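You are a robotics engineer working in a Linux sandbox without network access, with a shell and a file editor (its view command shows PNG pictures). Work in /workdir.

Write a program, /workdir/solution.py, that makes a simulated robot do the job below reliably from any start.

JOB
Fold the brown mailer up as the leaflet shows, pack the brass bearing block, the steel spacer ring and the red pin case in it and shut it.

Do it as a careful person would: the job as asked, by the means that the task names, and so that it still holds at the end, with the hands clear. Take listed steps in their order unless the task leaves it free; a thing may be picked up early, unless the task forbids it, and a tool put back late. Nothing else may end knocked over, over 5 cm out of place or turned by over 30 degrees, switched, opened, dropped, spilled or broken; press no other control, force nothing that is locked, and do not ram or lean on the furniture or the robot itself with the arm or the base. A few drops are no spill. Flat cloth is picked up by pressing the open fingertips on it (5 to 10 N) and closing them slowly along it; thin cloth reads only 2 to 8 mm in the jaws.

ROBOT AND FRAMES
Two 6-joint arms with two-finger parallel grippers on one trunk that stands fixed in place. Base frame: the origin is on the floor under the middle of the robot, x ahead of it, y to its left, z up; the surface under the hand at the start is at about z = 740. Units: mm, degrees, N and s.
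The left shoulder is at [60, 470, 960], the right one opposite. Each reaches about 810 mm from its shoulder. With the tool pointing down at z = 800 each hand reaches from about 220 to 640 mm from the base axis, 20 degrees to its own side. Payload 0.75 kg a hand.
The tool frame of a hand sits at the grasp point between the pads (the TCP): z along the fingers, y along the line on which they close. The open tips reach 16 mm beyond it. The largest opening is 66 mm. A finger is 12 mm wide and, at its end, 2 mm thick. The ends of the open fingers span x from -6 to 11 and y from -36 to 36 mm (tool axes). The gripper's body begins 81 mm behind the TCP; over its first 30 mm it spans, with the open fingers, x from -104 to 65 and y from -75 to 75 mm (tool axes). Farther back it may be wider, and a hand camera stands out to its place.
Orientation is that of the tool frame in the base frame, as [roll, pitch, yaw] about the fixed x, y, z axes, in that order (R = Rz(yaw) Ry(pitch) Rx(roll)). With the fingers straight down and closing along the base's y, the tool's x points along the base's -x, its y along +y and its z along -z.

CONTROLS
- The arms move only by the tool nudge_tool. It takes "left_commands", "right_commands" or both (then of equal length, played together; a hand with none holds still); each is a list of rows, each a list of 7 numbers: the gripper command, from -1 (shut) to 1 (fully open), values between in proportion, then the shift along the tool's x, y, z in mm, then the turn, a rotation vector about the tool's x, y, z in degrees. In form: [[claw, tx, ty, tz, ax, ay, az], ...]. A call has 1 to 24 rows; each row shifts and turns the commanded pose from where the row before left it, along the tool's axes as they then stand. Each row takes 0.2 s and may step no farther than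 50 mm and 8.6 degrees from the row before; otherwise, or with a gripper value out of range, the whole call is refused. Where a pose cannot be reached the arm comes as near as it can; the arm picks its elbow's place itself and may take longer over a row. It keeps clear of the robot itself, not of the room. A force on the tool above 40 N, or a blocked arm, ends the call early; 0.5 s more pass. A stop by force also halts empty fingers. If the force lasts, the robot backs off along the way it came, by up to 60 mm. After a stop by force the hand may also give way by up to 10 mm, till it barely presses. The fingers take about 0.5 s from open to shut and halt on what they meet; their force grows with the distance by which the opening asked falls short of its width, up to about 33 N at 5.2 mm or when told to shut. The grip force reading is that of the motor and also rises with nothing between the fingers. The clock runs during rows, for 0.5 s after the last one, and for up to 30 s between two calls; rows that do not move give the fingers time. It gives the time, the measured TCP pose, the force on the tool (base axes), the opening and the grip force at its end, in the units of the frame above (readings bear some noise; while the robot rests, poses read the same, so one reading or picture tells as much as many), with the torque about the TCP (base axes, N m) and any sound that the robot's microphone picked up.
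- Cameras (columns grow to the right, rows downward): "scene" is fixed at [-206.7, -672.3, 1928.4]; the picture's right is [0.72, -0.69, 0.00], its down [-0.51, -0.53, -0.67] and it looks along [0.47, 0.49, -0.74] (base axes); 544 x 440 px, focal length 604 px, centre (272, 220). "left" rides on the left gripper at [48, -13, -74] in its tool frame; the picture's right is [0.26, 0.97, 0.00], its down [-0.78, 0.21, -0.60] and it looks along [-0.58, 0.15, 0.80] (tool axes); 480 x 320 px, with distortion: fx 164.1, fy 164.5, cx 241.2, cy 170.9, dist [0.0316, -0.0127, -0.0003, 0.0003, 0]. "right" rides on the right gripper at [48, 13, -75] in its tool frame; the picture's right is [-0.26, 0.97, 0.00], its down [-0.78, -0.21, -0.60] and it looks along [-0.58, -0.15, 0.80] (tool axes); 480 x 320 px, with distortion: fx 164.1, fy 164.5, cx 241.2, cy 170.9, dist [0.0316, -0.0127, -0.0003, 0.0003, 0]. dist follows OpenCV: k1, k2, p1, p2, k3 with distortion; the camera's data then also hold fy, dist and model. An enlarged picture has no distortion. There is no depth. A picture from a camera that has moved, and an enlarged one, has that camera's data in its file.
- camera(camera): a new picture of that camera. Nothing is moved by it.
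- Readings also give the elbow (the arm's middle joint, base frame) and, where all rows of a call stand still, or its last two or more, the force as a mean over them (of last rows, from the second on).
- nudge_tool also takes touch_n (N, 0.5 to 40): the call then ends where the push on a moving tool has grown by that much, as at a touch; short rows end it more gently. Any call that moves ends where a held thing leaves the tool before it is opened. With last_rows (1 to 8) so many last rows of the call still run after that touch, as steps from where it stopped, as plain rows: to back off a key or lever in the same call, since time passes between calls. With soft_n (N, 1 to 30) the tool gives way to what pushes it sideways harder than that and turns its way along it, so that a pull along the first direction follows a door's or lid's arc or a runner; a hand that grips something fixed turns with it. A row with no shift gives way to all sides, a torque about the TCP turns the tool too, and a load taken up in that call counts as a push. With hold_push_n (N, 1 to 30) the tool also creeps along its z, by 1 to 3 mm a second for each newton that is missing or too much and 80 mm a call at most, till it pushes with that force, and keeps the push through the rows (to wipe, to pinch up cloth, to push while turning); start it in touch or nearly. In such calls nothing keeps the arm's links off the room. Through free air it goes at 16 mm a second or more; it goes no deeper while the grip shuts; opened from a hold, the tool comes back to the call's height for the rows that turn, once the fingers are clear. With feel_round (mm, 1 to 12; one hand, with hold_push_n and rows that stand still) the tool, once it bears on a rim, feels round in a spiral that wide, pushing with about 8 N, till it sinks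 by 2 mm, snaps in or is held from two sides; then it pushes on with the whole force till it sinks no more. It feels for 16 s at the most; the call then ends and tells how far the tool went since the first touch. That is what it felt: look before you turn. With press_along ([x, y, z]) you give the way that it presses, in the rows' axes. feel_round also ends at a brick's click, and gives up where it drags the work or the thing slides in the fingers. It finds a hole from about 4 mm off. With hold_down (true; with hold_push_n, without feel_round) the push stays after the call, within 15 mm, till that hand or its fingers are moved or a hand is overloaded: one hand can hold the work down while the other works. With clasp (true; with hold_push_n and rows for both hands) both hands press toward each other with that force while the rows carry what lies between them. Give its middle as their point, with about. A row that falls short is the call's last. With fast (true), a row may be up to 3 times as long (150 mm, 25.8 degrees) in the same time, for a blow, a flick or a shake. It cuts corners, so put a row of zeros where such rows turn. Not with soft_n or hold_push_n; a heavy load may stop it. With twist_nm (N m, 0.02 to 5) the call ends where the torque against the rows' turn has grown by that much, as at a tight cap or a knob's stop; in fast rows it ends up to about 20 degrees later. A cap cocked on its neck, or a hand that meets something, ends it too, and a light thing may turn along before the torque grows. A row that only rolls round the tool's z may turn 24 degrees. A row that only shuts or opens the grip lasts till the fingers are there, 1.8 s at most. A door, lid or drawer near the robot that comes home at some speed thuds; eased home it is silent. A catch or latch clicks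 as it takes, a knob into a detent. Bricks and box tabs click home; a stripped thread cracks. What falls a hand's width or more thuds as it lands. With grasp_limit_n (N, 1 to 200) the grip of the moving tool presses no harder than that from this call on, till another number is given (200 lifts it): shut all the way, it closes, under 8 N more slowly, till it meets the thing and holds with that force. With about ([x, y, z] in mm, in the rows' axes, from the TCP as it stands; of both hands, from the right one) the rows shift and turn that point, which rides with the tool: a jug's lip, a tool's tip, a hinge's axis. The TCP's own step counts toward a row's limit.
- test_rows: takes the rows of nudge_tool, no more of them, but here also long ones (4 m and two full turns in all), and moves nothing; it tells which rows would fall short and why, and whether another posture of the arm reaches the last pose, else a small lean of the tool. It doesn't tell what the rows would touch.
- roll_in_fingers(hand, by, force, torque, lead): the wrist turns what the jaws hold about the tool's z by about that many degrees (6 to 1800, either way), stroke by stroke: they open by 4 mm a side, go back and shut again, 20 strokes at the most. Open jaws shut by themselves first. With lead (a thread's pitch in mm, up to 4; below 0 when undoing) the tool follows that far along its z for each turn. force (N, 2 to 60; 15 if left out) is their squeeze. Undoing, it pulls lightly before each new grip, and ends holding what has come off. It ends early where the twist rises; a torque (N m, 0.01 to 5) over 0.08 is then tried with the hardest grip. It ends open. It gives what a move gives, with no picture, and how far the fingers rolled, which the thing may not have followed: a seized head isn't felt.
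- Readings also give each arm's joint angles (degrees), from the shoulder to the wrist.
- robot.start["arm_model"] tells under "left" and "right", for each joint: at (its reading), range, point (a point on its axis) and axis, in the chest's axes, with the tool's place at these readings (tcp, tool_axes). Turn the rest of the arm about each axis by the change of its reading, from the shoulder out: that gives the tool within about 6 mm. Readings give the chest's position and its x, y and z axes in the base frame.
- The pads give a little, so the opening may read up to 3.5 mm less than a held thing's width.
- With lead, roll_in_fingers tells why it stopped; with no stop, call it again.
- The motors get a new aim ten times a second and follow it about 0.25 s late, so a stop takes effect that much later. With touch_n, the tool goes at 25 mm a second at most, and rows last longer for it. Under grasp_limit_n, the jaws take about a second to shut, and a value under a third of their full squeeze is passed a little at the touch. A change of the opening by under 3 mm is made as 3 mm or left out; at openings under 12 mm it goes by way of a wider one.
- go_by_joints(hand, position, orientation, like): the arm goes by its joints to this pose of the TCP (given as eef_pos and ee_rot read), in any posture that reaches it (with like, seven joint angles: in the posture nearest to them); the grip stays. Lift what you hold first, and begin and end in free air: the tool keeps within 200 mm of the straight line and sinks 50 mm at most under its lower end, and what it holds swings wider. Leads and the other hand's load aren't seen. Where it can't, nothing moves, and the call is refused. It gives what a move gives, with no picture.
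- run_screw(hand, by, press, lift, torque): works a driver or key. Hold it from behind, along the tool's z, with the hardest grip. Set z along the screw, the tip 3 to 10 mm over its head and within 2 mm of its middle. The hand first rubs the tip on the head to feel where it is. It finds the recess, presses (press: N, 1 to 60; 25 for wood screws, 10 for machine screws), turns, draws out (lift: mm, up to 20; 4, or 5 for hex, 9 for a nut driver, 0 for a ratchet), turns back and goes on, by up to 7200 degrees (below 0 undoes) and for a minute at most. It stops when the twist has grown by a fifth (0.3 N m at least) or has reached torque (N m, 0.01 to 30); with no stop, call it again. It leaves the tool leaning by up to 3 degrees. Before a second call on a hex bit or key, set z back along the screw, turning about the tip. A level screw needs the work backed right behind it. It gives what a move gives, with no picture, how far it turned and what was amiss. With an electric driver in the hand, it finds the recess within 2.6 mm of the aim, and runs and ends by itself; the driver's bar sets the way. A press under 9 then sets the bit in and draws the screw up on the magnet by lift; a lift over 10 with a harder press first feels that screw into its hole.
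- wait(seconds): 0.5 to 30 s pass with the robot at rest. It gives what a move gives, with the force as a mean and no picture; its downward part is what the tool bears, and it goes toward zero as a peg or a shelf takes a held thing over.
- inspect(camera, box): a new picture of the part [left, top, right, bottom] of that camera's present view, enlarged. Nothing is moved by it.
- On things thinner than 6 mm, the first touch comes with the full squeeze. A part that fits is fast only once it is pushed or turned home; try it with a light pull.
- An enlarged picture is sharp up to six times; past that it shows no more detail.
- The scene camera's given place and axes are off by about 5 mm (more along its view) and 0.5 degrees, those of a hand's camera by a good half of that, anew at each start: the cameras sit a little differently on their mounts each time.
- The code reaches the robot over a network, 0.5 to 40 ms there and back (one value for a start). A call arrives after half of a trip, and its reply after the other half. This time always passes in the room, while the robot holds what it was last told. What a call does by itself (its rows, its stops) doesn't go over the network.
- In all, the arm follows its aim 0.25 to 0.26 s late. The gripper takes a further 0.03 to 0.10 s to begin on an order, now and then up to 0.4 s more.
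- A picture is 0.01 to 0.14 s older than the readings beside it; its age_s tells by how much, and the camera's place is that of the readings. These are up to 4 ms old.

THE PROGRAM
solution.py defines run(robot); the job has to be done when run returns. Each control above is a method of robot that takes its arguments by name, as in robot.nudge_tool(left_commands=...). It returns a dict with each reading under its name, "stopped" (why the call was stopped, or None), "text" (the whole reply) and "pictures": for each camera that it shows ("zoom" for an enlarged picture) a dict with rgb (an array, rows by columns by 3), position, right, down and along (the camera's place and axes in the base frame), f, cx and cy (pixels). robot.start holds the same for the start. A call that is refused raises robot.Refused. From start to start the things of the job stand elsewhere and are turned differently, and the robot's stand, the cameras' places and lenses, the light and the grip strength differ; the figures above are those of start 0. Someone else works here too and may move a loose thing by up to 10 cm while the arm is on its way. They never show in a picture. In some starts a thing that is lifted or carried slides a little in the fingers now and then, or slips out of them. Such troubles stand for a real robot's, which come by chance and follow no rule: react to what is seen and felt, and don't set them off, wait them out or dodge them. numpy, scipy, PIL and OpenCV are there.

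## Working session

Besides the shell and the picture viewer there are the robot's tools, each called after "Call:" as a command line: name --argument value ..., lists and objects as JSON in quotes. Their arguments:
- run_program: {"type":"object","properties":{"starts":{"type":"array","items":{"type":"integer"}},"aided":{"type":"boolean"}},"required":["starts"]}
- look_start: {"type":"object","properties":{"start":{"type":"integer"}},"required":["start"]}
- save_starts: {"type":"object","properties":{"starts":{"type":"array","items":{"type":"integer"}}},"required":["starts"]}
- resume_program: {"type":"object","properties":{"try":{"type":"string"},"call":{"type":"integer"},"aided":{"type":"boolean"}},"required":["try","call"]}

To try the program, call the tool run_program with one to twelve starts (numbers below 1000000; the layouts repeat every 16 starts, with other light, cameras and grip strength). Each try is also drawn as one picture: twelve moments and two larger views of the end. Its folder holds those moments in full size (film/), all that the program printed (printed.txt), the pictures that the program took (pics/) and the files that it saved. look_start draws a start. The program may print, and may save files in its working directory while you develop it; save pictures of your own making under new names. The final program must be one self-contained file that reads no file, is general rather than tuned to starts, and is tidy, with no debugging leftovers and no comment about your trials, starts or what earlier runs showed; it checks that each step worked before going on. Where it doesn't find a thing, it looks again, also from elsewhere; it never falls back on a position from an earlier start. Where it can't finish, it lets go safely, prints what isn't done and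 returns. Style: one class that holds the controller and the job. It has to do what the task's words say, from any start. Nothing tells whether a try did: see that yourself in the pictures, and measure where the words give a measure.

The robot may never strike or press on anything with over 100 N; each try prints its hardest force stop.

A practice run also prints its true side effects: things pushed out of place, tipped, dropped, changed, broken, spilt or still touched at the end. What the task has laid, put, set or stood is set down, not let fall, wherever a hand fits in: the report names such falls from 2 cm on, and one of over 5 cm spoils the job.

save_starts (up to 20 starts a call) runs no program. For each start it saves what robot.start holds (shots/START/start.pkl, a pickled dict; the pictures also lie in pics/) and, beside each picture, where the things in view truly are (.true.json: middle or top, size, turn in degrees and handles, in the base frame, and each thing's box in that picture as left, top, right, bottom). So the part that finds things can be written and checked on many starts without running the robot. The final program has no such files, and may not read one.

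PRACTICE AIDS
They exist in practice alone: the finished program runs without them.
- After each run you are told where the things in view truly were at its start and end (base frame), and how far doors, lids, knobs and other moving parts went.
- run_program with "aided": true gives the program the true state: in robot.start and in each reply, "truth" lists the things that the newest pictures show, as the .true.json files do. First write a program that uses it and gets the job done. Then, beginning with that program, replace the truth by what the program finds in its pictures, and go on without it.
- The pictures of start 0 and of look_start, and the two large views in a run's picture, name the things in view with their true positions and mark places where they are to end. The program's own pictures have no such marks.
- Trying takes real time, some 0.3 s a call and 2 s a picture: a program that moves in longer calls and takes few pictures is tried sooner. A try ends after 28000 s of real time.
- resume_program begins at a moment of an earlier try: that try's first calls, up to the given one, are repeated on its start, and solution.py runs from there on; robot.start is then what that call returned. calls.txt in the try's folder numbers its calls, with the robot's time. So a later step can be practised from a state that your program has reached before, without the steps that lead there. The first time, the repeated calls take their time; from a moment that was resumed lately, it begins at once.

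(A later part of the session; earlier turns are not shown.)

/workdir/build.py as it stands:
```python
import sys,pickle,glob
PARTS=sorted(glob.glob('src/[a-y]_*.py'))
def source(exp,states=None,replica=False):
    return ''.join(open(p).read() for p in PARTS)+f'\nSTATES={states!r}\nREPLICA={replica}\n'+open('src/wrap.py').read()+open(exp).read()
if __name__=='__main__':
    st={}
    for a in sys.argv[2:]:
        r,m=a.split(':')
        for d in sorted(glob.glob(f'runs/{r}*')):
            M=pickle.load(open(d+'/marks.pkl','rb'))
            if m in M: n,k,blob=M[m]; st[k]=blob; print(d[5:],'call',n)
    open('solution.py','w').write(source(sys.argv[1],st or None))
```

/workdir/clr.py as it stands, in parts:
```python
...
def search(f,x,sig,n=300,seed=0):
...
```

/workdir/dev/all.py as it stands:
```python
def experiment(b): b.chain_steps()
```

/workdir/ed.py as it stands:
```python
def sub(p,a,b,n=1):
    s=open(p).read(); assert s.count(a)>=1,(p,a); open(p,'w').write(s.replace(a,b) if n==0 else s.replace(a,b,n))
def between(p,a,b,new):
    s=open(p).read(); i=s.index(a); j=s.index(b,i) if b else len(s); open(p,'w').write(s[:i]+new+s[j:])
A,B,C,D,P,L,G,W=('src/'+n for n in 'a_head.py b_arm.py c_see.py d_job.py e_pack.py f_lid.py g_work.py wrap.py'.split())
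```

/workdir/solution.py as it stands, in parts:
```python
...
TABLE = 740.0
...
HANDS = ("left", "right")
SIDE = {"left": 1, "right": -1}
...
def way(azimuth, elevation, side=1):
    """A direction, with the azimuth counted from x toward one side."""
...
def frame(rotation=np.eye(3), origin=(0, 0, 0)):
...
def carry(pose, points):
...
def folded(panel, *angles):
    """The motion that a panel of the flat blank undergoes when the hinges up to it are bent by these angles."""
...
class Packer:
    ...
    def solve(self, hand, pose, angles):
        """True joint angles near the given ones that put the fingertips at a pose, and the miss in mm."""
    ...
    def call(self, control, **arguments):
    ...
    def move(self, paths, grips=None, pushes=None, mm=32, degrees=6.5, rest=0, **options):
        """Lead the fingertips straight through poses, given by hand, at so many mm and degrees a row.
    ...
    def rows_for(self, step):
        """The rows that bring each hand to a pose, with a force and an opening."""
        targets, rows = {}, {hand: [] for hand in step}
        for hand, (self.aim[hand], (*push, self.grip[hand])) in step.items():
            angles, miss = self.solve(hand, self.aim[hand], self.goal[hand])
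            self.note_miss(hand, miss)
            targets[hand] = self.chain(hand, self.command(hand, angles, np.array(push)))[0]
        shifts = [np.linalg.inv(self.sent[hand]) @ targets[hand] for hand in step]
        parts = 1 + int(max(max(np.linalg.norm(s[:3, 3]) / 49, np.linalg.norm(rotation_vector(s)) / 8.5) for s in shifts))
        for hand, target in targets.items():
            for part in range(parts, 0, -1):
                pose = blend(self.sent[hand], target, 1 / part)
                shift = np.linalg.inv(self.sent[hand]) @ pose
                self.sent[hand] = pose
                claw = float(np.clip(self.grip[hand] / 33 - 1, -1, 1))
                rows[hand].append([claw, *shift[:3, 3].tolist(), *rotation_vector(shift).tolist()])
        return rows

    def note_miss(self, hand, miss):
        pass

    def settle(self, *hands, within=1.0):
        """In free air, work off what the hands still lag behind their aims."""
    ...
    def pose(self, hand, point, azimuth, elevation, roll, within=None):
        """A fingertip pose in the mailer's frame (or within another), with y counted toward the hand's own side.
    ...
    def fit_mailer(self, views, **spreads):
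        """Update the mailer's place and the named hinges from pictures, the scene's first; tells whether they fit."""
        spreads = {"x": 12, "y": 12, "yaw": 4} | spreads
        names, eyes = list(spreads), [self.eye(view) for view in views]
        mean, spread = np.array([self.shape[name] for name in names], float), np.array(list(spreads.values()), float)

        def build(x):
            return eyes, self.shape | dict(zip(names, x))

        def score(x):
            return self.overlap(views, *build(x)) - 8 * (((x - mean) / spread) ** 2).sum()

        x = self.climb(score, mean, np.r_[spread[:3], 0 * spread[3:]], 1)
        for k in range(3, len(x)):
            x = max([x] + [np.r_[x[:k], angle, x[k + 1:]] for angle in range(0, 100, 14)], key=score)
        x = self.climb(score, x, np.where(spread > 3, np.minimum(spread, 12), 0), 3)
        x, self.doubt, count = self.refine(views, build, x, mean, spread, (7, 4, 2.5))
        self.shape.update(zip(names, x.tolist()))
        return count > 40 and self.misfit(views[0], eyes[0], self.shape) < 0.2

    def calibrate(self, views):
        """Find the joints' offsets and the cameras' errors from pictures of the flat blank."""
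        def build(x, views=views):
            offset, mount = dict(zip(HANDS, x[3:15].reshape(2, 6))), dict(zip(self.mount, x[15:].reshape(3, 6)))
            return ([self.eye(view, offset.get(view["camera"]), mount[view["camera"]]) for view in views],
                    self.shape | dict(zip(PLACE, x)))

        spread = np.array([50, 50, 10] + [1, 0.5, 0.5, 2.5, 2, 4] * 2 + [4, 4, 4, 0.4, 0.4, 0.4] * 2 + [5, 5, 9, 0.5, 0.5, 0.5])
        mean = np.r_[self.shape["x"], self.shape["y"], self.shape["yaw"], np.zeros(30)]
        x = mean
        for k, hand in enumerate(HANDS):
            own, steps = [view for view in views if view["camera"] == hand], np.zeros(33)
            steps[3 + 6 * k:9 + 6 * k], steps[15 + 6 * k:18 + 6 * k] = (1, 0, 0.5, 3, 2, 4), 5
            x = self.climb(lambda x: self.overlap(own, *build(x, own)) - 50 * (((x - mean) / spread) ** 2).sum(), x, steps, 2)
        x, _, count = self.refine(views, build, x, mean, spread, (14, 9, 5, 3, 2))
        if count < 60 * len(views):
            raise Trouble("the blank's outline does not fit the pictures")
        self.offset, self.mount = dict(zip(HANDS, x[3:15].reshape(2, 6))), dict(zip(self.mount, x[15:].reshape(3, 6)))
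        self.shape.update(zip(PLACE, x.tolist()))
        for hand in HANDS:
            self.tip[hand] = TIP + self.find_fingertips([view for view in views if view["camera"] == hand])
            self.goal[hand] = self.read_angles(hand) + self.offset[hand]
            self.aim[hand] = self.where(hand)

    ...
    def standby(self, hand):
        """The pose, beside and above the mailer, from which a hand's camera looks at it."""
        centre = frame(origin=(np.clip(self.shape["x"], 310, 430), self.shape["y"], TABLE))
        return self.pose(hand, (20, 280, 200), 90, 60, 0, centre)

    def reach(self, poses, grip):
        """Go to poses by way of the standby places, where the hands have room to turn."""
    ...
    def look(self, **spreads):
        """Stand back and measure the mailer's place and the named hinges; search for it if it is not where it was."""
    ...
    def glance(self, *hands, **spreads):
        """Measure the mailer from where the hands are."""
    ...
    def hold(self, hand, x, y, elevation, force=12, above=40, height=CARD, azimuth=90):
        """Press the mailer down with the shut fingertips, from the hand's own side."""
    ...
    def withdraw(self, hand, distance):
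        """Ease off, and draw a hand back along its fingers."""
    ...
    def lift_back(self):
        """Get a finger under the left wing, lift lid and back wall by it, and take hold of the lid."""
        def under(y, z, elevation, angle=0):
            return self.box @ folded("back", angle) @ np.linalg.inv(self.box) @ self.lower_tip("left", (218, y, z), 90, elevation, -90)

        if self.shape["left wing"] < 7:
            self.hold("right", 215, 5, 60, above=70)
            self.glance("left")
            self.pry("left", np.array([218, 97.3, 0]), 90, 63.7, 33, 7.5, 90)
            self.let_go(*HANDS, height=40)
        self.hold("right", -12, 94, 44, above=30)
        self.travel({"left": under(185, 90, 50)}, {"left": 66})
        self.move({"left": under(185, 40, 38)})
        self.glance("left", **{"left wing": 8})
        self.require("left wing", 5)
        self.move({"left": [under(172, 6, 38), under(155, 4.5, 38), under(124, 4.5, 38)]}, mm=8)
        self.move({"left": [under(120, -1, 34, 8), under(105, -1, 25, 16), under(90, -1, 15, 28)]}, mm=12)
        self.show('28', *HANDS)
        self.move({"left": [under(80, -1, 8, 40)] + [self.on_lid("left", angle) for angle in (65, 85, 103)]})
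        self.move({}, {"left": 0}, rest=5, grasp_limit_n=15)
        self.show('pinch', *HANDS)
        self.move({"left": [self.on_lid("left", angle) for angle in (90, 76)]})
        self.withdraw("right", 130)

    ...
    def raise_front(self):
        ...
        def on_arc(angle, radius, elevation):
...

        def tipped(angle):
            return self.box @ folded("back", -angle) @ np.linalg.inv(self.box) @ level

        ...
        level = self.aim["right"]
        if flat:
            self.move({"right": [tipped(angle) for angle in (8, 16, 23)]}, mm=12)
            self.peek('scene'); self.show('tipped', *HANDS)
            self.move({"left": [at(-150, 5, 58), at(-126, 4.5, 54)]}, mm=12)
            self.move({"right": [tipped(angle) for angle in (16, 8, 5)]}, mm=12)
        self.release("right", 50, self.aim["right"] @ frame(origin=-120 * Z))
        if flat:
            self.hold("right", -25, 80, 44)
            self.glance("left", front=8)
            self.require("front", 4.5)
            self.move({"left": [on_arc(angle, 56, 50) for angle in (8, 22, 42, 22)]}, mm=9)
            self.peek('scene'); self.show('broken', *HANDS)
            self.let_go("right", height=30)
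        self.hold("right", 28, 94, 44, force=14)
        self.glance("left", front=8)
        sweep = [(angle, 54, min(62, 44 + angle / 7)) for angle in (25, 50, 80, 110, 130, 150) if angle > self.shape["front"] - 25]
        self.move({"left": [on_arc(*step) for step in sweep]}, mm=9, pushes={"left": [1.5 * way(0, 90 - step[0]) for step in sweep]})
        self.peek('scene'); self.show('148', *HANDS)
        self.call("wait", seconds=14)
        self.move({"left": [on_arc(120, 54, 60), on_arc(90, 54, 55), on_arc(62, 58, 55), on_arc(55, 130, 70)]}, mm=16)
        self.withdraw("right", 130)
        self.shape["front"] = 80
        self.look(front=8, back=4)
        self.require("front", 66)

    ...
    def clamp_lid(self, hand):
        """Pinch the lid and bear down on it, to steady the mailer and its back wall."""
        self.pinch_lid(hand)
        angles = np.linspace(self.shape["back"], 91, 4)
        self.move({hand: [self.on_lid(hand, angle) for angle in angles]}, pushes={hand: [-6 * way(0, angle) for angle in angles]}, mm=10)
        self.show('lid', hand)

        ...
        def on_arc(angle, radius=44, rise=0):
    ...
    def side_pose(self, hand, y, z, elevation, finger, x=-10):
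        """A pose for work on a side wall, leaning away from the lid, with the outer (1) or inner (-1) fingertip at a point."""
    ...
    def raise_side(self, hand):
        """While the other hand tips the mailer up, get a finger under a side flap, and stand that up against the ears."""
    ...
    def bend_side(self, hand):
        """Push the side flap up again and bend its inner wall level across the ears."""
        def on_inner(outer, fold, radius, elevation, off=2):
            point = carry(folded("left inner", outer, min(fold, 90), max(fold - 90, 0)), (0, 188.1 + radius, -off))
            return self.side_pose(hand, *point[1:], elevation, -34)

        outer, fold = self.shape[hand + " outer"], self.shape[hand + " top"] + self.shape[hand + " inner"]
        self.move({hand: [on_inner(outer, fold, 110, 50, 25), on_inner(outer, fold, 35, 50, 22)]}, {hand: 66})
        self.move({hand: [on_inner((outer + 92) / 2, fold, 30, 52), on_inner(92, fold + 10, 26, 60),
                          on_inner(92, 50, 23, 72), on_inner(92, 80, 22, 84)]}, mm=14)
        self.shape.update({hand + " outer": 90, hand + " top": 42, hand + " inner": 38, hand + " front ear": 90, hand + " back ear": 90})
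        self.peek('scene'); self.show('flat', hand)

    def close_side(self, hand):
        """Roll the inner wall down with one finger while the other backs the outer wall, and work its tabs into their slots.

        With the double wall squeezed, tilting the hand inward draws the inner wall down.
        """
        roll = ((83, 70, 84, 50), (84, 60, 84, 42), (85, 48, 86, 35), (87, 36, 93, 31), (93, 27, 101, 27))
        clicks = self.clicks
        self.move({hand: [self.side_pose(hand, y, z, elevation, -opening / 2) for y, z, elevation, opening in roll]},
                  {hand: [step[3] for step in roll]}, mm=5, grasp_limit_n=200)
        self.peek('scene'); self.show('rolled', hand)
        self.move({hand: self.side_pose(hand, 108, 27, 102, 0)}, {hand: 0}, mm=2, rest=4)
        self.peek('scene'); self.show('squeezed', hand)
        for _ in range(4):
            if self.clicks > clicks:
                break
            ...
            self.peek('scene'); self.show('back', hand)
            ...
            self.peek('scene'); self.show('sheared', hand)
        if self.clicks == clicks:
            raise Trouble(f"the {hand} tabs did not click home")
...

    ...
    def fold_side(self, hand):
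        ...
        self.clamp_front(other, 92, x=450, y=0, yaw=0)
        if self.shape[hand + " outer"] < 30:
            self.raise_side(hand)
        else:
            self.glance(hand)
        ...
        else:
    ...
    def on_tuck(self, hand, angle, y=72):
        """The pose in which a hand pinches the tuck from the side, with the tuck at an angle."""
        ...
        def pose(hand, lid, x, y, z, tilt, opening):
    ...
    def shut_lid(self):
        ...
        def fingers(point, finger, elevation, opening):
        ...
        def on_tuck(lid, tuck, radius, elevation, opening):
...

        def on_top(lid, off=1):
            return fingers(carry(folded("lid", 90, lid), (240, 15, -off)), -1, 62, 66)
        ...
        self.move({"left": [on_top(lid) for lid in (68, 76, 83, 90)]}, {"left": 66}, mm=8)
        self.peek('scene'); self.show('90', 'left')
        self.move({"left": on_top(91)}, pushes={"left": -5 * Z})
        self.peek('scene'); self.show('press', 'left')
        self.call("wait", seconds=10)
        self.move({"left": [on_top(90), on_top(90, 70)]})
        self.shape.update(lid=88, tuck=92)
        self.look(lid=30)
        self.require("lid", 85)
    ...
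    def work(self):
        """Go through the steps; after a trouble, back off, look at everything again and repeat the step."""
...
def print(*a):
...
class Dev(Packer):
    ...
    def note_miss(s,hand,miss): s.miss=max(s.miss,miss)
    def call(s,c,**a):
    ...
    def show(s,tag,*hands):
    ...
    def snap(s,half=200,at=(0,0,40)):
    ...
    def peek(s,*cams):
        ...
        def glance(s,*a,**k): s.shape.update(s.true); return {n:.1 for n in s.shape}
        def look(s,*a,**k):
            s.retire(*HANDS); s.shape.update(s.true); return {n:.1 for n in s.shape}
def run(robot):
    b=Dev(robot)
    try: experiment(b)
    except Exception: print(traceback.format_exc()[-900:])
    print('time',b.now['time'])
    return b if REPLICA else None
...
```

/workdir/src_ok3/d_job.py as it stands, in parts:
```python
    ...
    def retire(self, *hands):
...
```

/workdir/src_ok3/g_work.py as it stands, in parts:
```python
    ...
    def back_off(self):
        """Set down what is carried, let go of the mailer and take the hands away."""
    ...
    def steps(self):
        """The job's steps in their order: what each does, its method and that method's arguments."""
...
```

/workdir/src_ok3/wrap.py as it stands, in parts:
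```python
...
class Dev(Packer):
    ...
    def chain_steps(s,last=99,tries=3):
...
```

View /workdir/pics/a.png

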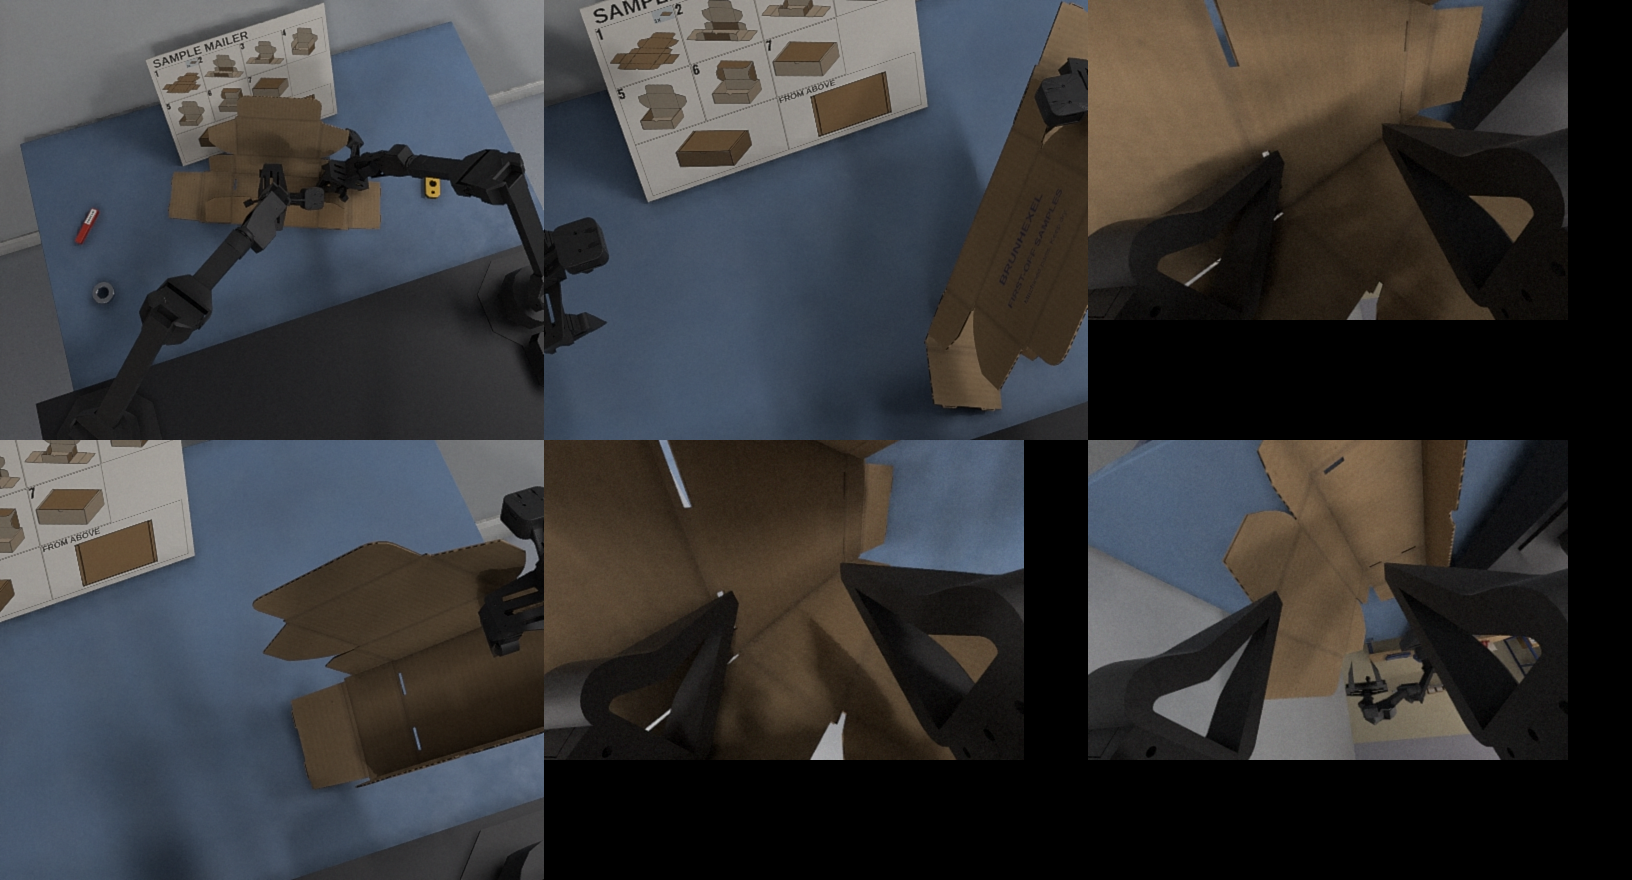

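```bash
cd /workdir && for s in 6 5 9; do echo "== $s"; awk '/MARK 17 /,/Could not|MARK 19/' runs/056_start$s/log.txt | cut -c1-190 ; done
```

```text
== 6
MARK 17 570 t 864.2
576 wings     l[54 85 168] e[5.8 6.7 1.5] f[-3 4 -1] g43 r[52 -82 168] e[4.6 -3.8 1.9] f[-9 -7 4] g43 box(1,3,1) lw115 rw115
578 down      l[-8 80 128] e[4. 2.4 3.5] f[1 3 4] g42 r[-7 -82 128] e[4.8 -4.1 3.9] f[2 -1 6] g41 box(-1,1,-0) lid41
580 down      l[-32 92 103] e[4.2 -0.3 4.9] f[9 -4 -3] g41 r[-32 -93 104] e[4. -0.1 5.6] f[9 3 -3] g41 box(-12,1,-0) lid62 lw89 rw89
589 fit 0.00 x 453(-1) y 4(-3) yaw -3(-1) lid 45(+3) tk 44(-4) lw 83(-5) rw 87(-1~5)
MARK 18 590 t 897.0
600 hold      r[-70 -97 76] e[-4.4 3.8 -0.6] f[-2 -1 9] g0 box(1,3,1) lid42
602 tuck      l[-22 12 130] e[-2.2 -2.5 0.1] f[0 -1 4] g60 r[-70 -97 76] e[-4.2 3.6 -0.8] f[-2 0 11] g0 box(1,3,1) lid49 tk110
605 fit 0.00 x 454(-0) y 4(-3) yaw -3(-1)
607 tuck      l[-41 12 107] e[-1.8 -2.8 3.7] f[-1 -1 6] g46 r[-69 -98 76] e[-3.  3.4 -0.4] f[-1 0 11] g0 box(0,3,1) lid63 tk107
611 90        l[-60 15 65] e[2.8 0.1 2.9] f[1 -1 4] g66 box(0,3,1) F89 lid87 tk93
613 press     l[-62 15 59] e[0.5 0.4 -1.4] f[3 -2 9] g66 box(0,3,1) lid91 tk89
621 fit 0.00 x 451(-3) y 5(-2) yaw -3(-1) lid 89(-2)
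MARK 19 622 t 942.2
== 5
MARK 17 607 t 906.4
613 wings     l[52 86 169] e[5.4 7.9 2.9] f[-2 4 -1] g43 r[53 -83 166] e[6.4 -4.5 0.3] f[-8 -7 4] g43 box(-1,-1,-0) lw113 rw117
615 down      l[-9 82 129] e[2.9 4.4 4.9] f[3 1 4] g44 r[-7 -79 128] e[4.7 -1.5 3.7] f[3 0 6] g43 box(-2,-1,-0) lid41
617 down      l[-34 92 102] e[2.1 -0.3 4.5] f[10 -3 -3] g43 r[-33 -91 102] e[3.6 1.5 4.1] f[9 4 -4] g43 box(-11,0,-0) lid63 lw89 rw89
626 fit 0.00 x 447(+1) y 8(+0) yaw -3(+0) lid 45(+4) tk 45(-3) lw 84(-4) rw 87(-1~6)
MARK 18 627 t 939.0
637 hold      r[-67 -97 77] e[-0.8 4.1 0.3] f[2 4 11] g0 box(-1,-0,-0) B91 lid42
639 tuck      l[-23 12 131] e[-3.3 -2.5 1.8] f[-1 -3 6] g60 r[-66 -97 77] e[-0.1 3.5 0.3] f[2 5 10] g0 box(-1,-0,-0) lid46 tk108
642 fit 0.00 x 448(+2) y 8(-0) yaw -3(-0)
644 tuck      l[-41 14 107] e[-1.4 -1.5 4. ] f[-1 0 6] g46 r[-67 -97 77] e[-0.4 3.5 0.2] f[3 4 11] g0 box(-2,0,0) lid62
648 90        l[-62 13 67] e[0.4 -2.4 5.2] f[1 0 7] g66 box(-2,-1,0) lid85 tk59
650 press     l[-63 13 63] e[-0.5 -2.3 2.9] f[0 2 10] g66 box(-2,-1,0) F91 lid87 tk52
658 fit 0.13 x 445(-1) y 8(+1) yaw -3(+0) lid 67(+4)
Could not shut the lid: the lid panel stands at 67 degrees
== 9
MARK 17 619 t 936.5
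625 wings     l[50 86 171] e[5.1 7.8 5. ] f[-8 6 3] g43 r[50 -82 170] e[5.6 -4.4 3.9] f[-8 -7 4] g43 box(-6,-0,-1) lw112 rw113
627 down      l[-9 82 127] e[4.4 4.3 3.7] f[3 0 5] g42 r[-10 -79 125] e[2.5 -0.9 1.3] f[2 -1 4] g43 box(-6,-0,-1) lid42 lw115
   MOVED 628 red p [465.0, 61.0, 752.0] [453.0, 63.0, 752.0] 0.0 0
629 down      l[-35 94 101] e[2.4 1.3 4.4] f[8 -4 -3] g41 r[-34 -92 101] e[3.1 0.3 3.7] f[11 4 -3] g41 box(-18,-1,0) lid63 lw89 rw89
638 fit 0.00 x 446(+5) y 10(+1) yaw 0(+0) lid 45(+3) tk 48(-2) lw 87(-1~6) rw 88(-1~5)
MARK 18 639 t 969.3
650 hold      r[-66 -102  76] e[0.2 -1. -0.3] f[-1 -1 13] g0 box(-5,-1,-0) B91 lid42
652 tuck      l[-22 14 130] e[-3. -1.1 0.5] f[-2 2 5] g60 r[-66 -102  76] e[0.2 -1. -0.3] f[0 -2 13] g0 box(-5,-1,-0) lid48 tk109
655 fit 0.00 x 447(+6) y 11(+2) yaw 0(+0)
657 tuck      l[-42 14 105] e[-1.9 -1.4 2. ] f[0 -1 5] g45 r[-67 -102  76] e[-0.2 -0.4 -0.2] f[-1 -1 12] g0 box(-6,-2,-0) lid63
661 90        l[-63 14 66] e[-0.2 -1.3 4.4] f[-2 0 6] g66 box(-6,-2,-0) lid85 tk58
663 press     l[-63 13 64] e[-0.6 -1.7 3.8] f[1 1 13] g66 box(-6,-2,-0) tk54
671 fit 0.07 x 444(+3) y 10(+1) yaw 0(+0) lid 51(-12~2)
Could not shut the lid: the lid panel stands at 51 degrees
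```

```bash
cd /workdir && grep -H heard runs/05[2-6]*/log.txt runs/04*/log.txt | cut -c1-100; for s in 1 8 13; do echo "== $s"; awk '/MARK 8 /,/Could not/' runs/056_start$s/log.txt | grep -E 'flat|lid|rolled|squeezed' | cut -c1-150; done; for s in 5 9; do awk '/MARK 8 /,/MARK 9 /' runs/056_start$s/log.txt | grep -E 'flat|lid|rolled|squeezed|back|shear' | cut -c1-150; done
```

```text
runs/054_start12/log.txt:   NOTE 374 heard click, click
runs/054_start12/log.txt:   NOTE 436 heard click, click
runs/056_start1/log.txt:   NOTE 391 heard click, click
runs/056_start5/log.txt:   NOTE 343 heard click, click
runs/056_start5/log.txt:   NOTE 406 heard click, click
runs/056_start6/log.txt:   NOTE 335 heard click, click
runs/056_start6/log.txt:   NOTE 397 heard click, click
runs/056_start9/log.txt:   NOTE 382 heard click, click
runs/056_start9/log.txt:   NOTE 444 heard click, click
runs/040_start0/log.txt:   NOTE 333 heard click, click
runs/041_start0/log.txt:   NOTE 333 heard click, click
== 1
329 flat      l[-1 116 85] e[7.4 4.3 6.3] f[-8 10 8] g65 box(2,-2,-0) lbe97 lT46 lI28
343 lid       r[64 -76 151] e[-0.2 3.8 2.3] f[7 5 3] g2 box(2,-3,-0) F89 B90 lid2 lbe90 lI26
345 rolled    l[-11 100 32] e[-0.3 -6.2 2.7] f[-4 4 3] g26 box(2,-3,-0) F84 lT85 lI82
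347 squeezed  l[-10 100 33] e[0.2 -7.8 5.9] f[-9 10 6] g12 box(4,-7,1) lT70 lI110
== 8
288 flat      l[-5 114 84] e[4.3 2.9 5.2] f[-8 10 7] g65 box(-4,-3,-0) lbe97 lT46 lI31
302 lid       r[65 -81 152] e[1.3 -0.7 3.6] f[9 4 4] g2 box(-7,-5,-1) B87 lid4 lbe90
304 rolled    l[-13 100 31] e[-1.7 -5.9 2. ] f[-4 4 4] g26 box(-7,-5,-1) F83 lT78 lI90
306 squeezed  l[-12 100 32] e[-2.3 -7.6 5.3] f[-9 12 5] g12 box(-4,-9,-0) lT70 lI110
318 sheared   l[-18 104 24] e[-8.4 -9.2 -2.8] f[-10 11  7] g18 box(-10,-8,2) lid3 lT64 lI116
== 13
318 flat      l[-2 116 85] e[6.8 4.2 6.4] f[-6 10 6] g66 box(-2,0,-0) lbe96 lT42 lI29
332 lid       r[66 -85 149] e[2.1 -4.8 0.1] f[9 3 3] g2 box(-7,-3,-1) F89 B84 lid7 lbe90
334 rolled    l[-12 100 35] e[-0.8 -5.9 6. ] f[-5 7 4] g27 box(-7,-2,-1) F84 lT83 lI82
336 squeezed  l[-13 99 34] e[-2.7 -9.4 7.2] f[-9 11 7] g12 box(-4,-8,1) lT70 lI110
322 flat      l[-3 115 83] e[5.8 3.7 4.2] f[-7 11 6] g65 box(-2,-0,-0) lbe97 lT44 lI34
336 lid       r[65 -81 148] e[0.8 -0.6 -1.1] f[8 2 3] g2 box(-5,-2,-1) B88 lid4 lbe90 lI30
338 rolled    l[-9 101 36] e[1.5 -5.7 6.3] f[-6 7 6] g28 box(-5,-2,-1) F86 lT98 lI65
340 squeezed  l[-10 100 36] e[0.3 -8.5 9.3] f[-6 8 11] g12 box(-2,-8,-0) lT69 lI111
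342 back      l[-9 98 36] e[1. -5.8 9.3] f[6 -10  1] g8 box(-2,-7,-0) lT62 lI118
344 sheared   l[-10 102 34] e[-0.4 -10.9  7.5] f[-7 10 14] g16 box(-3,-7,1) lT81 lI100
361 flat      l[-2 116 84] e[6.4 4. 5.7] f[-6 10 7] g65 box(-6,-2,-1) B72 lbe97 lT48 lI25
375 lid       r[63 -78 150] e[-1.3 2.4 1.6] f[9 4 3] g2 box(-6,-2,0) B90 lid3 lbe90 lT50 lI23
377 rolled    l[-10 100 36] e[0.7 -6.2 6.6] f[-5 5 4] g27 box(-6,-2,0) F86 lT98 lI64
379 squeezed  l[-10 99 36] e[-0.4 -9.1 9.1] f[-8 11 9] g24 box(-6,-2,0) lT90 lI74
381 back      l[-8 103 37] e[1.6 -0.6 9.6] f[1 -6 4] g9 box(-5,-3,-1) lT68 lI112
383 sheared   l[-8 107 35] e[2.4 -6.4 7.8] f[-4 7 13] g17 box(-4,-3,-1) lT80 lI100
```

```bash
cd /workdir
python3 - <<'E'
from ed import *
sub(D,'''(np.clip(self.shape["x"], 310, 430), self.shape["y"], TABLE))''','''(np.clip(self.shape["x"], 310, 430), np.clip(self.shape["y"], -70, 70), TABLE))''')
sub(D,'self.hold("right", -12, 94, 44, above=30)','self.hold("right", -10, 87, 44, above=30)')
sub(D,'self.hold("right", -25, 80, 44)','self.hold("right", -25, 77, 44)')
between(D,'''        self.hold("right", 28, 94, 44, force=14)''','''        self.move({"left": [on_arc(120, 54, 60)''','''        self.hold("right", 28, 80, 44, force=14)
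        self.glance("left", front=8)
        sweep(*[angle for angle in (25, 50, 80, 110, 132) if angle > self.shape["front"] - 25])
        self.show('132', *HANDS)
        self.shape["front"] = 122
        self.glance("left")
        sweep(140, 152)
        self.peek('scene'); self.show('152', *HANDS)
        self.call("wait", seconds=30)
        self.peek('scene'); self.show('held', *HANDS)
''')
sub(D,'''        def tipped(angle):
''','''        def sweep(*angles):
            self.move({"left": [on_arc(angle, 54, min(62, 44 + angle / 7)) for angle in angles]}, mm=9,
                      pushes={"left": [angle / 50 * way(0, 90 - angle) for angle in angles]})

        def tipped(angle):
''')
sub(D,'angles = np.linspace(self.shape["back"], 91, 4)','angles = np.linspace(self.shape["back"], 95, 4)')
sub(D,'on_inner(92, 50, 23, 72), on_inner(92, 80, 22, 84)]','on_inner(92, 50, 23, 66), on_inner(92, 80, 22, 68)]')
between(D,'''        roll = ((83, 70, 84, 50)''','''        self.peek('scene'); self.show('rolled', hand)''','''        def roll(*steps, mm):
            self.move({hand: [self.side_pose(hand, y, z, elevation, -opening / 2) for y, z, elevation, opening, _ in steps]},
                      {hand: [step[3] for step in steps]}, {hand: [-step[4] * SIDE[hand] * Y for step in steps]},
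                      mm=mm, grasp_limit_n=200)

        roll((79, 76, 68, 50, 1), (79, 74, 68, 32, 3), mm=2.5)
        self.peek('scene'); self.show('closed', hand)
        roll((81, 64, 74, 30, 4), (82, 50, 84, 28, 4), mm=5)
        self.peek('scene'); self.show('half', hand)
        roll((86, 36, 93, 27, 3), (93, 27, 101, 27, 0), mm=5)
''')
sub(D,'if self.clicks > clicks:','if self.clicks:')
sub(D,'if self.clicks == clicks:','if not self.clicks:')
sub(D,'''        if self.shape[hand + " outer"] < 30:
            self.raise_side(hand)''','''        if self.shape[hand + " outer"] < 30:
            self.clicks = 0
            self.raise_side(hand)''')
between(L,'''        def on_top(lid, off=1):''','''        self.peek('scene'); self.show('90', 'left')''','''        def on_top(lid, elevation=64, opening=66, off=1):
            return fingers(carry(folded("lid", 90, lid), (240, 15, -off)), -1, elevation, opening)

        def steer(pose, *steps, mm=7):
            self.move({"left": [pose(*step) for step in steps]}, {"left": [step[-1] for step in steps]}, mm=mm)
            self.peek('scene'); self.show('tuck', *HANDS)
            self.snap(150)

        lid = self.shape["lid"] - 2
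        self.reach({"left": frame(origin=20 * Z) @ on_tuck(lid, 25, 48, 62, 66)}, 66)
        self.hold("right", -66, 101, 30, force=6, above=20, height=75, azimuth=100)
        self.peek('scene'); self.show('hold', 'right')
        steer(on_tuck, (lid, 30, 48, 64, 66), (lid, 62, 49, 68, 66), ((lid + 44) / 2, 78, 50, 70, 66), (45, 95, 52, 68, 66), (46, 114, 52, 64, 60))
        self.glance("right")
        steer(on_tuck, (46, 114, 52, 64, 60), (53, 114, 47, 57, 52), (60, 113, 43, 50, 48), (68, 111, 36, 46, 46))
        steer(on_top, (73, 56, 46), (77, 66, 54), mm=3)
        self.withdraw("right", 60)
        steer(on_top, (83, 66, 62), (90, 64, 66), mm=5)
''')
sub(L,"        self.peek('scene'); self.show('90', 'left')\n","")
sub(L,'on_top(90, 70)','on_top(90, off=70)')
sub(L,'self.look(lid=30)','self.look(lid=30, tuck=10)')
open(G,'a').write('')
E
cat > final.py <<'E'
"""Build the clean solution from src/ (dev hooks stripped)."""
import glob,re,sys
s=''.join(open(p).read() for p in sorted(glob.glob('src/[a-y]_*.py')))
s=s.replace("    def note_miss(self, hand, miss):\n        pass\n\n","")
s=re.sub(r"^ *(self\.(peek|show|snap|note_miss|debug|mark)\(.*|if self\.skip\(number\): continue)\n","",s,flags=re.M)
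s=s.replace("angles, miss = self.solve(hand, self.aim[hand], self.goal[hand])","angles = self.solve(hand, self.aim[hand], self.goal[hand])[0]")
s=s.replace("x, self.doubt, count","x, _, count")
s+='''

def run(robot):
    Packer(robot).work()
'''
assert not re.search(r"self\.(peek|show|snap|note_miss|debug|mark|skip|doubt)\b",s)
compile(s,'solution.py','exec')
open(sys.argv[1] if len(sys.argv)>1 else 'solution.py','w').write(s)
print(len(s.splitlines()),'lines')
E
python3 final.py /tmp/sol.py; cat rs2.py | head -40; ls st
```

```text
1391 lines
"""dev: replica with saved stage states.  rs2.py exp.py [from-mark] [simparams] [filmparams]"""
import sys,time,warnings,pickle,os; warnings.filterwarnings('ignore')
from sim import *
from build import source
KEYS=('top','rest','latched','cmd','qc','gc','aim','gaim','off','ncall','t0')
def save(S,b,name):
    st=np.zeros(mujoco.mj_stateSize(S.m,mujoco.mjtState.mjSTATE_INTEGRATION)); mujoco.mj_getState(S.m,S.d,st,mujoco.mjtState.mjSTATE_INTEGRATION)
    os.makedirs('st',exist_ok=True)
    pickle.dump((st,{k:getattr(S,k) for k in KEYS},S.m.actuator_forcerange.copy(),{k:v for k,v in b.__dict__.items() if k not in('robot',)}),open(f'st/{name}.pkl','wb'))
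def runsim(exp,mark='',start=0,seed=0,keep=True,**par):
    g={}; exec(compile(source(exp,None,True),'src','exec'),g); S=Sim(start,seed,**par); t=time.time()
    Dev=g['Dev']; b=Dev(S); m0=Dev.mark
    if mark:
        st,k,fr,d=pickle.load(open(f'st/{mark}.pkl','rb')); mujoco.mj_setState(S.m,S.d,st,mujoco.mjtState.mjSTATE_INTEGRATION); S.__dict__.update(k); S.m.actuator_forcerange[:]=fr; b.__dict__.update(d); S.crease(); mujoco.mj_forward(S.m,S.d)
    else: b.survey()
    def mk(s,n):
        m0(s,n)
        if keep: save(S,s,n)
    Dev.mark=mk
    try: g['experiment'](b)
    except Exception:
        import traceback; print(traceback.format_exc()[-500:])
    print('sim',round(b.now['time']),'real',round(time.time()-t,1)); return S,b
if __name__=='__main__':
    a=sys.argv+['']*3
    kw=dict(at=(285,0,0),brk=.6)|eval('dict(%s)'%a[3]); fk=eval('dict(%s)'%a[4])
    S,b=runsim(a[1],a[2],**kw)
    if fk: S.film('pics/f.png',**fk)
1.pkl
2.pkl
3.pkl
4.pkl
5.pkl
B.pkl
D.pkl
E.pkl
F.pkl
G.pkl
H.pkl
I.pkl
K.pkl
```

```bash
cd /workdir && cat > dev/a1.py <<'E'
def experiment(b): b.chain_steps(tries=1)
E
timeout 500 python3 rs2.py dev/a1.py 5 2>&1 | cut -c1-170 | tail -50
```

```text
 62 tipped    l[-112  24  75] e[-0.3 0.3 -1.8] f[-7 13 3] g66 r[159 -79 116] e[-0.8 0. -3.1] f[-18 -7  6] g3 box(1,0,0) B47 lid8 lbe-0 lw15 rfe0 rbe-0
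Could not raise the front wall: the front panel stands at 0 degrees
TROUBLE 6 @ ['raise_front:920', 'require:747']
 71 all       l[-113  20  22] e[-0.6 0.6 -2.7] f[-8 10 6] g66 r[-35 -77  3] e[-0.5 -0.1 -0.2] f[2 1 18] g-2 box(0,0,0) B49 lid10 lw14
Not done: raise the front wall, fold the right ears in, fold the left ears in, fold the left side wall, fold the right side wall, seat the side walls, pack the steel spac
 76 all       box(-0,-0,-0) B49 lid10 lw14
END ('steel', [44.0, 522.0, 8.0], np.float64(0.0010014470085137942)) ('brass', [242.0, -418.0, 8.0], np.float64(0.0)) ('red p', [-63.0, 538.0, 9.0], np.float64(0.0))
sim 132 real 3.6
```

```bash
cd /workdir && cat > dev/syn.py <<'E'
def experiment(b):
    b.require=lambda *a:None; b.show=lambda *a:None; b.mark=lambda *a:None
    keep=dict(b.shape)
    b.glance=lambda *a,**k:None; b.look=lambda *a,**k:b.retire(*HANDS)
    for k,(what,step,*a) in enumerate(b.steps()):
        if k<6 or 'pack' in what: continue
        try: step(*a); print('ok',what)
        except Trouble as e: print('trouble',what,e); b.back_off()
E
timeout 500 python3 rs2.py dev/syn.py 5 "keep=False" 2>&1 | grep -v HIT | cut -c1-170 | tail -30
```

```text
ok raise the front wall
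ok fold the right ears in
ok fold the left ears in
trouble fold the left side wall the left tabs did not click home
trouble fold the right side wall the right tabs did not click home
ok seat the side walls
ok bend the tuck
ok bend the left wing
ok bend the right wing
ok put the wings in
ok shut the lid
sim 630 real 37.9
```

```bash
cd /workdir && python3 build.py dev/all.py
```

```text
(no output)
```

Call:
run_program --starts '[1,2,5,7,8,9,13,10,11,15]' --aided true

```text
start 1: the program ran to its end; ended at 1017 s after 700 calls; force stops 0; side effects: none; picture: runs/057_start1/film.png
truly, at the start (base frame, mm): brown mailer middle [312.0, -20.0, 741.0], turned -117.0 degrees; brass bearing block middle [464.0, -342.0, 748.0], turned 156.0 degrees; brown mailer inside top [316.0, -22.0, 743.0], turned -117.0 degrees; steel spacer ring middle [529.0, 169.0, 748.0], turned 120.0 degrees; red pin case middle [362.0, 301.0, 749.0], turned -96.0 degrees; brown mailer left inner wall middle [415.0, 179.0, 741.0], turned to 0.0 degrees (shut 90.0, open 0.0); brown mailer left wall top middle [397.0, 144.0, 741.0], turned to 0.0 degrees (shut 90.0, open 0.0); brown mailer left outer wall middle [379.0, 108.0, 741.0], turned to 0.0 degrees (shut 90.0, open 0.0); brown mailer left front ear middle [284.0, 146.0, 741.0], turned to -0.0 degrees (shut 90.0, open 0.0); brown mailer left back ear middle [464.0, 53.0, 741.0], turned to 0.0 degrees (shut 90.0, open 0.0); brown mailer front wall middle [221.0, 27.0, 741.0], turned to 0.0 degrees (shut 90.0, open 0.0); brown mailer right outer wall middle [246.0, -149.0, 741.0], turned to -0.0 degrees (shut 90.0, open 0.0); brown mailer right wall top middle [228.0, -185.0, 741.0], turned to 0.0 degrees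 (shut 90.0, open 0.0); brown mailer right front ear middle [160.0, -94.0, 741.0], turned to -0.0 degrees (shut 90.0, open 0.0); brown mailer right back ear middle [341.0, -187.0, 741.0], turned to 0.0 degrees (shut 90.0, open 0.0); brown mailer back wall middle [404.0, -68.0, 741.0], turned to -0.0 degrees (shut 90.0, open 0.0)
truly, at the end (base frame, mm): brown mailer left wall top middle [466.0, 106.0, 815.0], turned to 83.2 degrees (shut 90.0, open 0.0); brown mailer right wall top middle [466.0, -104.0, 815.0], turned to 89.7 degrees (shut 90.0, open 0.0); brown mailer left outer wall middle [466.0, 109.0, 778.0], turned to 89.7 degrees (shut 90.0, open 0.0); brown mailer left lid wing middle [466.0, 98.0, 785.0], turned to 89.2 degrees (shut 90.0, open 0.0); brown mailer left inner wall middle [466.0, 102.0, 779.0], turned to 96.2 degrees (shut 90.0, open 0.0); brown mailer right outer wall middle [466.0, -108.0, 778.0], turned to 89.6 degrees (shut 90.0, open 0.0); brown mailer right lid wing middle [467.0, -97.0, 785.0], turned to 89.2 degrees (shut 90.0, open 0.0); brown mailer right inner wall middle [466.0, -101.0, 779.0], turned to 89.7 degrees (shut 90.0, open 0.0); brown mailer lid middle [466.0, 1.0, 812.0], turned to 91.0 degrees (shut 90.0, open 0.0); brown mailer front wall middle [399.0, 1.0, 778.0], turned to 89.3 degrees (shut 90.0, open 0.0); brown mailer tuck flap middle [402.0, 1.0, 777.0], turned to 88.7 degrees (shut 90.0, open 0.0); brown mailer back wall middle [532.0, 1.0, 778.0], turned to 91.0 degrees (shut 90.0, open 0.0); leaflet middle [749.0, -100.0, 873.0], turned -90.0 degrees
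truly, parts that move: brown mailer left inner wall turns from 90 (shut) to 0 (open) degrees: 0 at the start, 0 to 110.5 on the way, 96.2 at the end; brown mailer left wall top turns from 90 (shut) to 0 (open) degrees: 0 at the start, 0 to 99 on the way, 83.2 at the end; brown mailer left outer wall turns from 90 (shut) to 0 (open) degrees: 0 at the start, 0 to 90.4 on the way, 89.7 at the end; brown mailer left front ear turns from 90 (shut) to 0 (open) degrees: -0 at the start, -13.7 to 140.8 on the way, 89.6 at the end; brown mailer left back ear turns from 90 (shut) to 0 (open) degrees: 0 at the start, -8.8 to 134.3 on the way, 89.6 at the end; brown mailer front wall turns from 90 (shut) to 0 (open) degrees: 0 at the start, 0 to 141.7 on the way, 89.3 at the end; brown mailer right outer wall turns from 90 (shut) to 0 (open) degrees: -0 at the start, -0 to 90.3 on the way, 89.6 at the end; brown mailer right wall top turns from 90 (shut) to 0 (open) degrees: 0 at the start, -0.1 to 99.9 on the way, 89.7 at the end

start 2: the program ran to its end; ended at 1035 s after 689 calls; force stops 0; side effects: none; picture: runs/057_start2/film.png
truly, at the start (base frame, mm): brown mailer middle [292.0, -37.0, 741.0], turned -118.0 degrees; brass bearing block middle [581.0, -330.0, 748.0], turned 175.0 degrees; brown mailer inside top [296.0, -39.0, 743.0], turned -118.0 degrees; steel spacer ring middle [439.0, 245.0, 748.0], turned -135.0 degrees; red pin case middle [506.0, 344.0, 749.0], turned 64.0 degrees; brown mailer back wall middle [383.0, -85.0, 741.0], turned to -0.0 degrees (shut 90.0, open 0.0); brown mailer left inner wall middle [396.0, 161.0, 741.0], turned to 0.0 degrees (shut 90.0, open 0.0); brown mailer lid middle [473.0, -132.0,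 741.0], turned to -0.0 degrees (shut 90.0, open 0.0); brown mailer right back ear middle [319.0, -204.0, 741.0], turned to 0.0 degrees (shut 90.0, open 0.0); brown mailer right lid wing middle [416.0, -243.0, 741.0], turned to 0.0 degrees (shut 90.0, open 0.0); brown mailer left wall top middle [378.0, 126.0, 741.0], turned to 0.0 degrees (shut 90.0, open 0.0); brown mailer left outer wall middle [359.0, 91.0, 741.0], turned to 0.0 degrees (shut 90.0, open 0.0); brown mailer left front ear middle [265.0, 130.0, 741.0], turned to -0.0 degrees (shut 90.0, open 0.0); brown mailer right outer wall middle [225.0, -166.0, 741.0], turned to -0.0 degrees (shut 90.0, open 0.0); brown mailer tuck flap middle [560.0, -178.0, 741.0], turned to -0.0 degrees (shut 90.0, open 0.0); brown mailer right wall top middle [206.0, -201.0, 741.0], turned to 0.0 degrees (shut 90.0, open 0.0)
truly, at the end (base frame, mm): brown mailer left wall top middle [463.0, 104.0, 815.0], turned to 82.2 degrees (shut 90.0, open 0.0); brown mailer right wall top middle [460.0, -106.0, 815.0], turned to 89.8 degrees (shut 90.0, open 0.0); brown mailer left outer wall middle [463.0, 107.0, 778.0], turned to 89.7 degrees (shut 90.0, open 0.0); brown mailer right outer wall middle [459.0, -110.0, 778.0], turned to 89.6 degrees (shut 90.0, open 0.0); brown mailer left lid wing middle [463.0, 96.0, 785.0], turned to 89.2 degrees (shut 90.0, open 0.0); brown mailer left inner wall middle [463.0, 100.0, 779.0], turned to 97.2 degrees (shut 90.0, open 0.0); brown mailer right lid wing middle [460.0, -99.0, 785.0], turned to 89.2 degrees (shut 90.0, open 0.0); brown mailer right inner wall middle [460.0, -103.0, 779.0], turned to 89.6 degrees (shut 90.0, open 0.0); brown mailer lid middle [461.0, -1.0, 812.0],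 turned to 91.0 degrees (shut 90.0, open 0.0); brown mailer front wall middle [394.0, 0.0, 778.0], turned to 89.3 degrees (shut 90.0, open 0.0); brown mailer tuck flap middle [397.0, 0.0, 777.0], turned to 88.7 degrees (shut 90.0, open 0.0); brown mailer back wall middle [527.0, -2.0, 778.0], turned to 91.0 degrees (shut 90.0, open 0.0); leaflet middle [752.0, 22.0, 873.0], turned -91.0 degrees
truly, parts that move: brown mailer back wall turns from 90 (shut) to 0 (open) degrees: -0 at the start, -0 to 140.2 on the way, 91 at the end; brown mailer left inner wall turns from 90 (shut) to 0 (open) degrees: 0 at the start, 0 to 111 on the way, 97.2 at the end; brown mailer lid turns from 90 (shut) to 0 (open) degrees: -0 at the start, -2.7 to 91 on the way, 91 at the end; brown mailer right back ear turns from 90 (shut) to 0 (open) degrees: 0 at the start, -1 to 135.9 on the way, 89.6 at the end; brown mailer right lid wing turns from 90 (shut) to 0 (open) degrees: 0 at the start, -1 to 118.7 on the way, 89.2 at the end; brown mailer left wall top turns from 90 (shut) to 0 (open) degrees: 0 at the start, -0.1 to 99.3 on the way, 82.2 at the end; brown mailer left outer wall turns from 90 (shut) to 0 (open) degrees: 0 at the start, 0 to 90.4 on the way, 89.7 at the end; brown mailer left front ear turns from 90 (shut) to 0 (open) degrees: -0 at the start, -14.9 to 140.4 on the way, 89.6 at the end

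start 5: the program ran to its end; ended at 396 s after 299 calls; force stops 0; side effects: sample box left inner is still touched; picture: runs/057_start5/film.png
truly, at the start (base frame, mm): brown mailer middle [300.0, 20.0, 741.0], turned -103.0 degrees; brass bearing block middle [579.0, -313.0, 748.0], turned -106.0 degrees; brown mailer inside top [304.0, 19.0, 743.0], turned -103.0 degrees; steel spacer ring middle [508.0, 331.0, 748.0], turned 115.0 degrees; red pin case middle [579.0, 226.0, 749.0], turned 107.0 degrees; brown mailer left inner wall middle [349.0, 238.0, 741.0], turned to 0.0 degrees (shut 90.0, open 0.0); brown mailer left wall top middle [341.0, 200.0, 741.0], turned to 0.0 degrees (shut 90.0, open 0.0); brown mailer right back ear middle [369.0, -134.0, 741.0], turned to 0.0 degrees (shut 90.0, open 0.0); brown mailer left outer wall middle [332.0, 161.0, 741.0], turned to 0.0 degrees (shut 90.0, open 0.0); brown mailer right outer wall middle [268.0, -122.0, 741.0], turned to -0.0 degrees (shut 90.0, open 0.0); brown mailer left back ear middle [429.0, 129.0, 741.0], turned to 0.0 degrees (shut 90.0, open 0.0); brown mailer right wall top middle [259.0, -160.0, 741.0], turned to 0.0 degrees (shut 90.0, open 0.0); brown mailer right inner wall middle [250.0, -199.0, 741.0], turned to 0.0 degrees (shut 90.0, open 0.0); brown mailer back wall middle [400.0, -3.0, 741.0], turned to -0.0 degrees (shut 90.0, open 0.0); brown mailer right lid wing middle [472.0, -147.0, 741.0], turned to 0.0 degrees (shut 90.0, open 0.0); brown mailer left front ear middle [231.0, 174.0, 741.0], turned to -0.0 degrees (shut 90.0, open 0.0)
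truly, at the end (base frame, mm): brown mailer middle [395.0, -348.0, 756.0], turned -32.0 degrees; brown mailer inside top [398.0, -344.0, 757.0], turned -32.0 degrees; steel spacer ring middle [468.0, 433.0, 748.0], turned 135.0 degrees; red pin case middle [317.0, 433.0, 749.0], turned 140.0 degrees; brown mailer lid middle [470.0, -228.0, 860.0], turned to 0.0 degrees (shut 90.0, open 0.0); brown mailer tuck flap middle [497.0, -182.0, 942.0], turned to 0.1 degrees (shut 90.0, open 0.0); brown mailer front wall middle [361.0, -401.0, 804.0], turned to 83.6 degrees (shut 90.0, open 0.0); brown mailer right lid wing middle [578.0, -282.0, 854.0], turned to -31.6 degrees (shut 90.0, open 0.0); brown mailer right front ear middle [473.0, -476.0, 805.0], turned to -7.1 degrees (shut 90.0, open 0.0); brown mailer back wall middle [441.0, -276.0, 775.0], turned to 66.9 degrees (shut 90.0, open 0.0); brown mailer right back ear middle [555.0, -348.0, 775.0], turned to -0.9 degrees (shut 90.0, open 0.0); brown mailer right outer wall middle [518.0, -425.0, 757.0], turned to -1.4 degrees (shut 90.0, open 0.0); brown mailer left lid wing middle [363.0, -164.0, 861.0], turned to 8.4 degrees (shut 90.0, open 0.0); brown mailer right wall top middle [552.0, -447.0, 756.0], turned to -0.5 degrees (shut 90.0, open 0.0); brown mailer left front ear middle [245.0, -333.0, 802.0], turned to -7.1 degrees (shut 90.0, open 0.0); brown mailer left back ear middle [326.0, -204.0, 772.0], turned to -1.3 degrees (shut 90.0, open 0.0)
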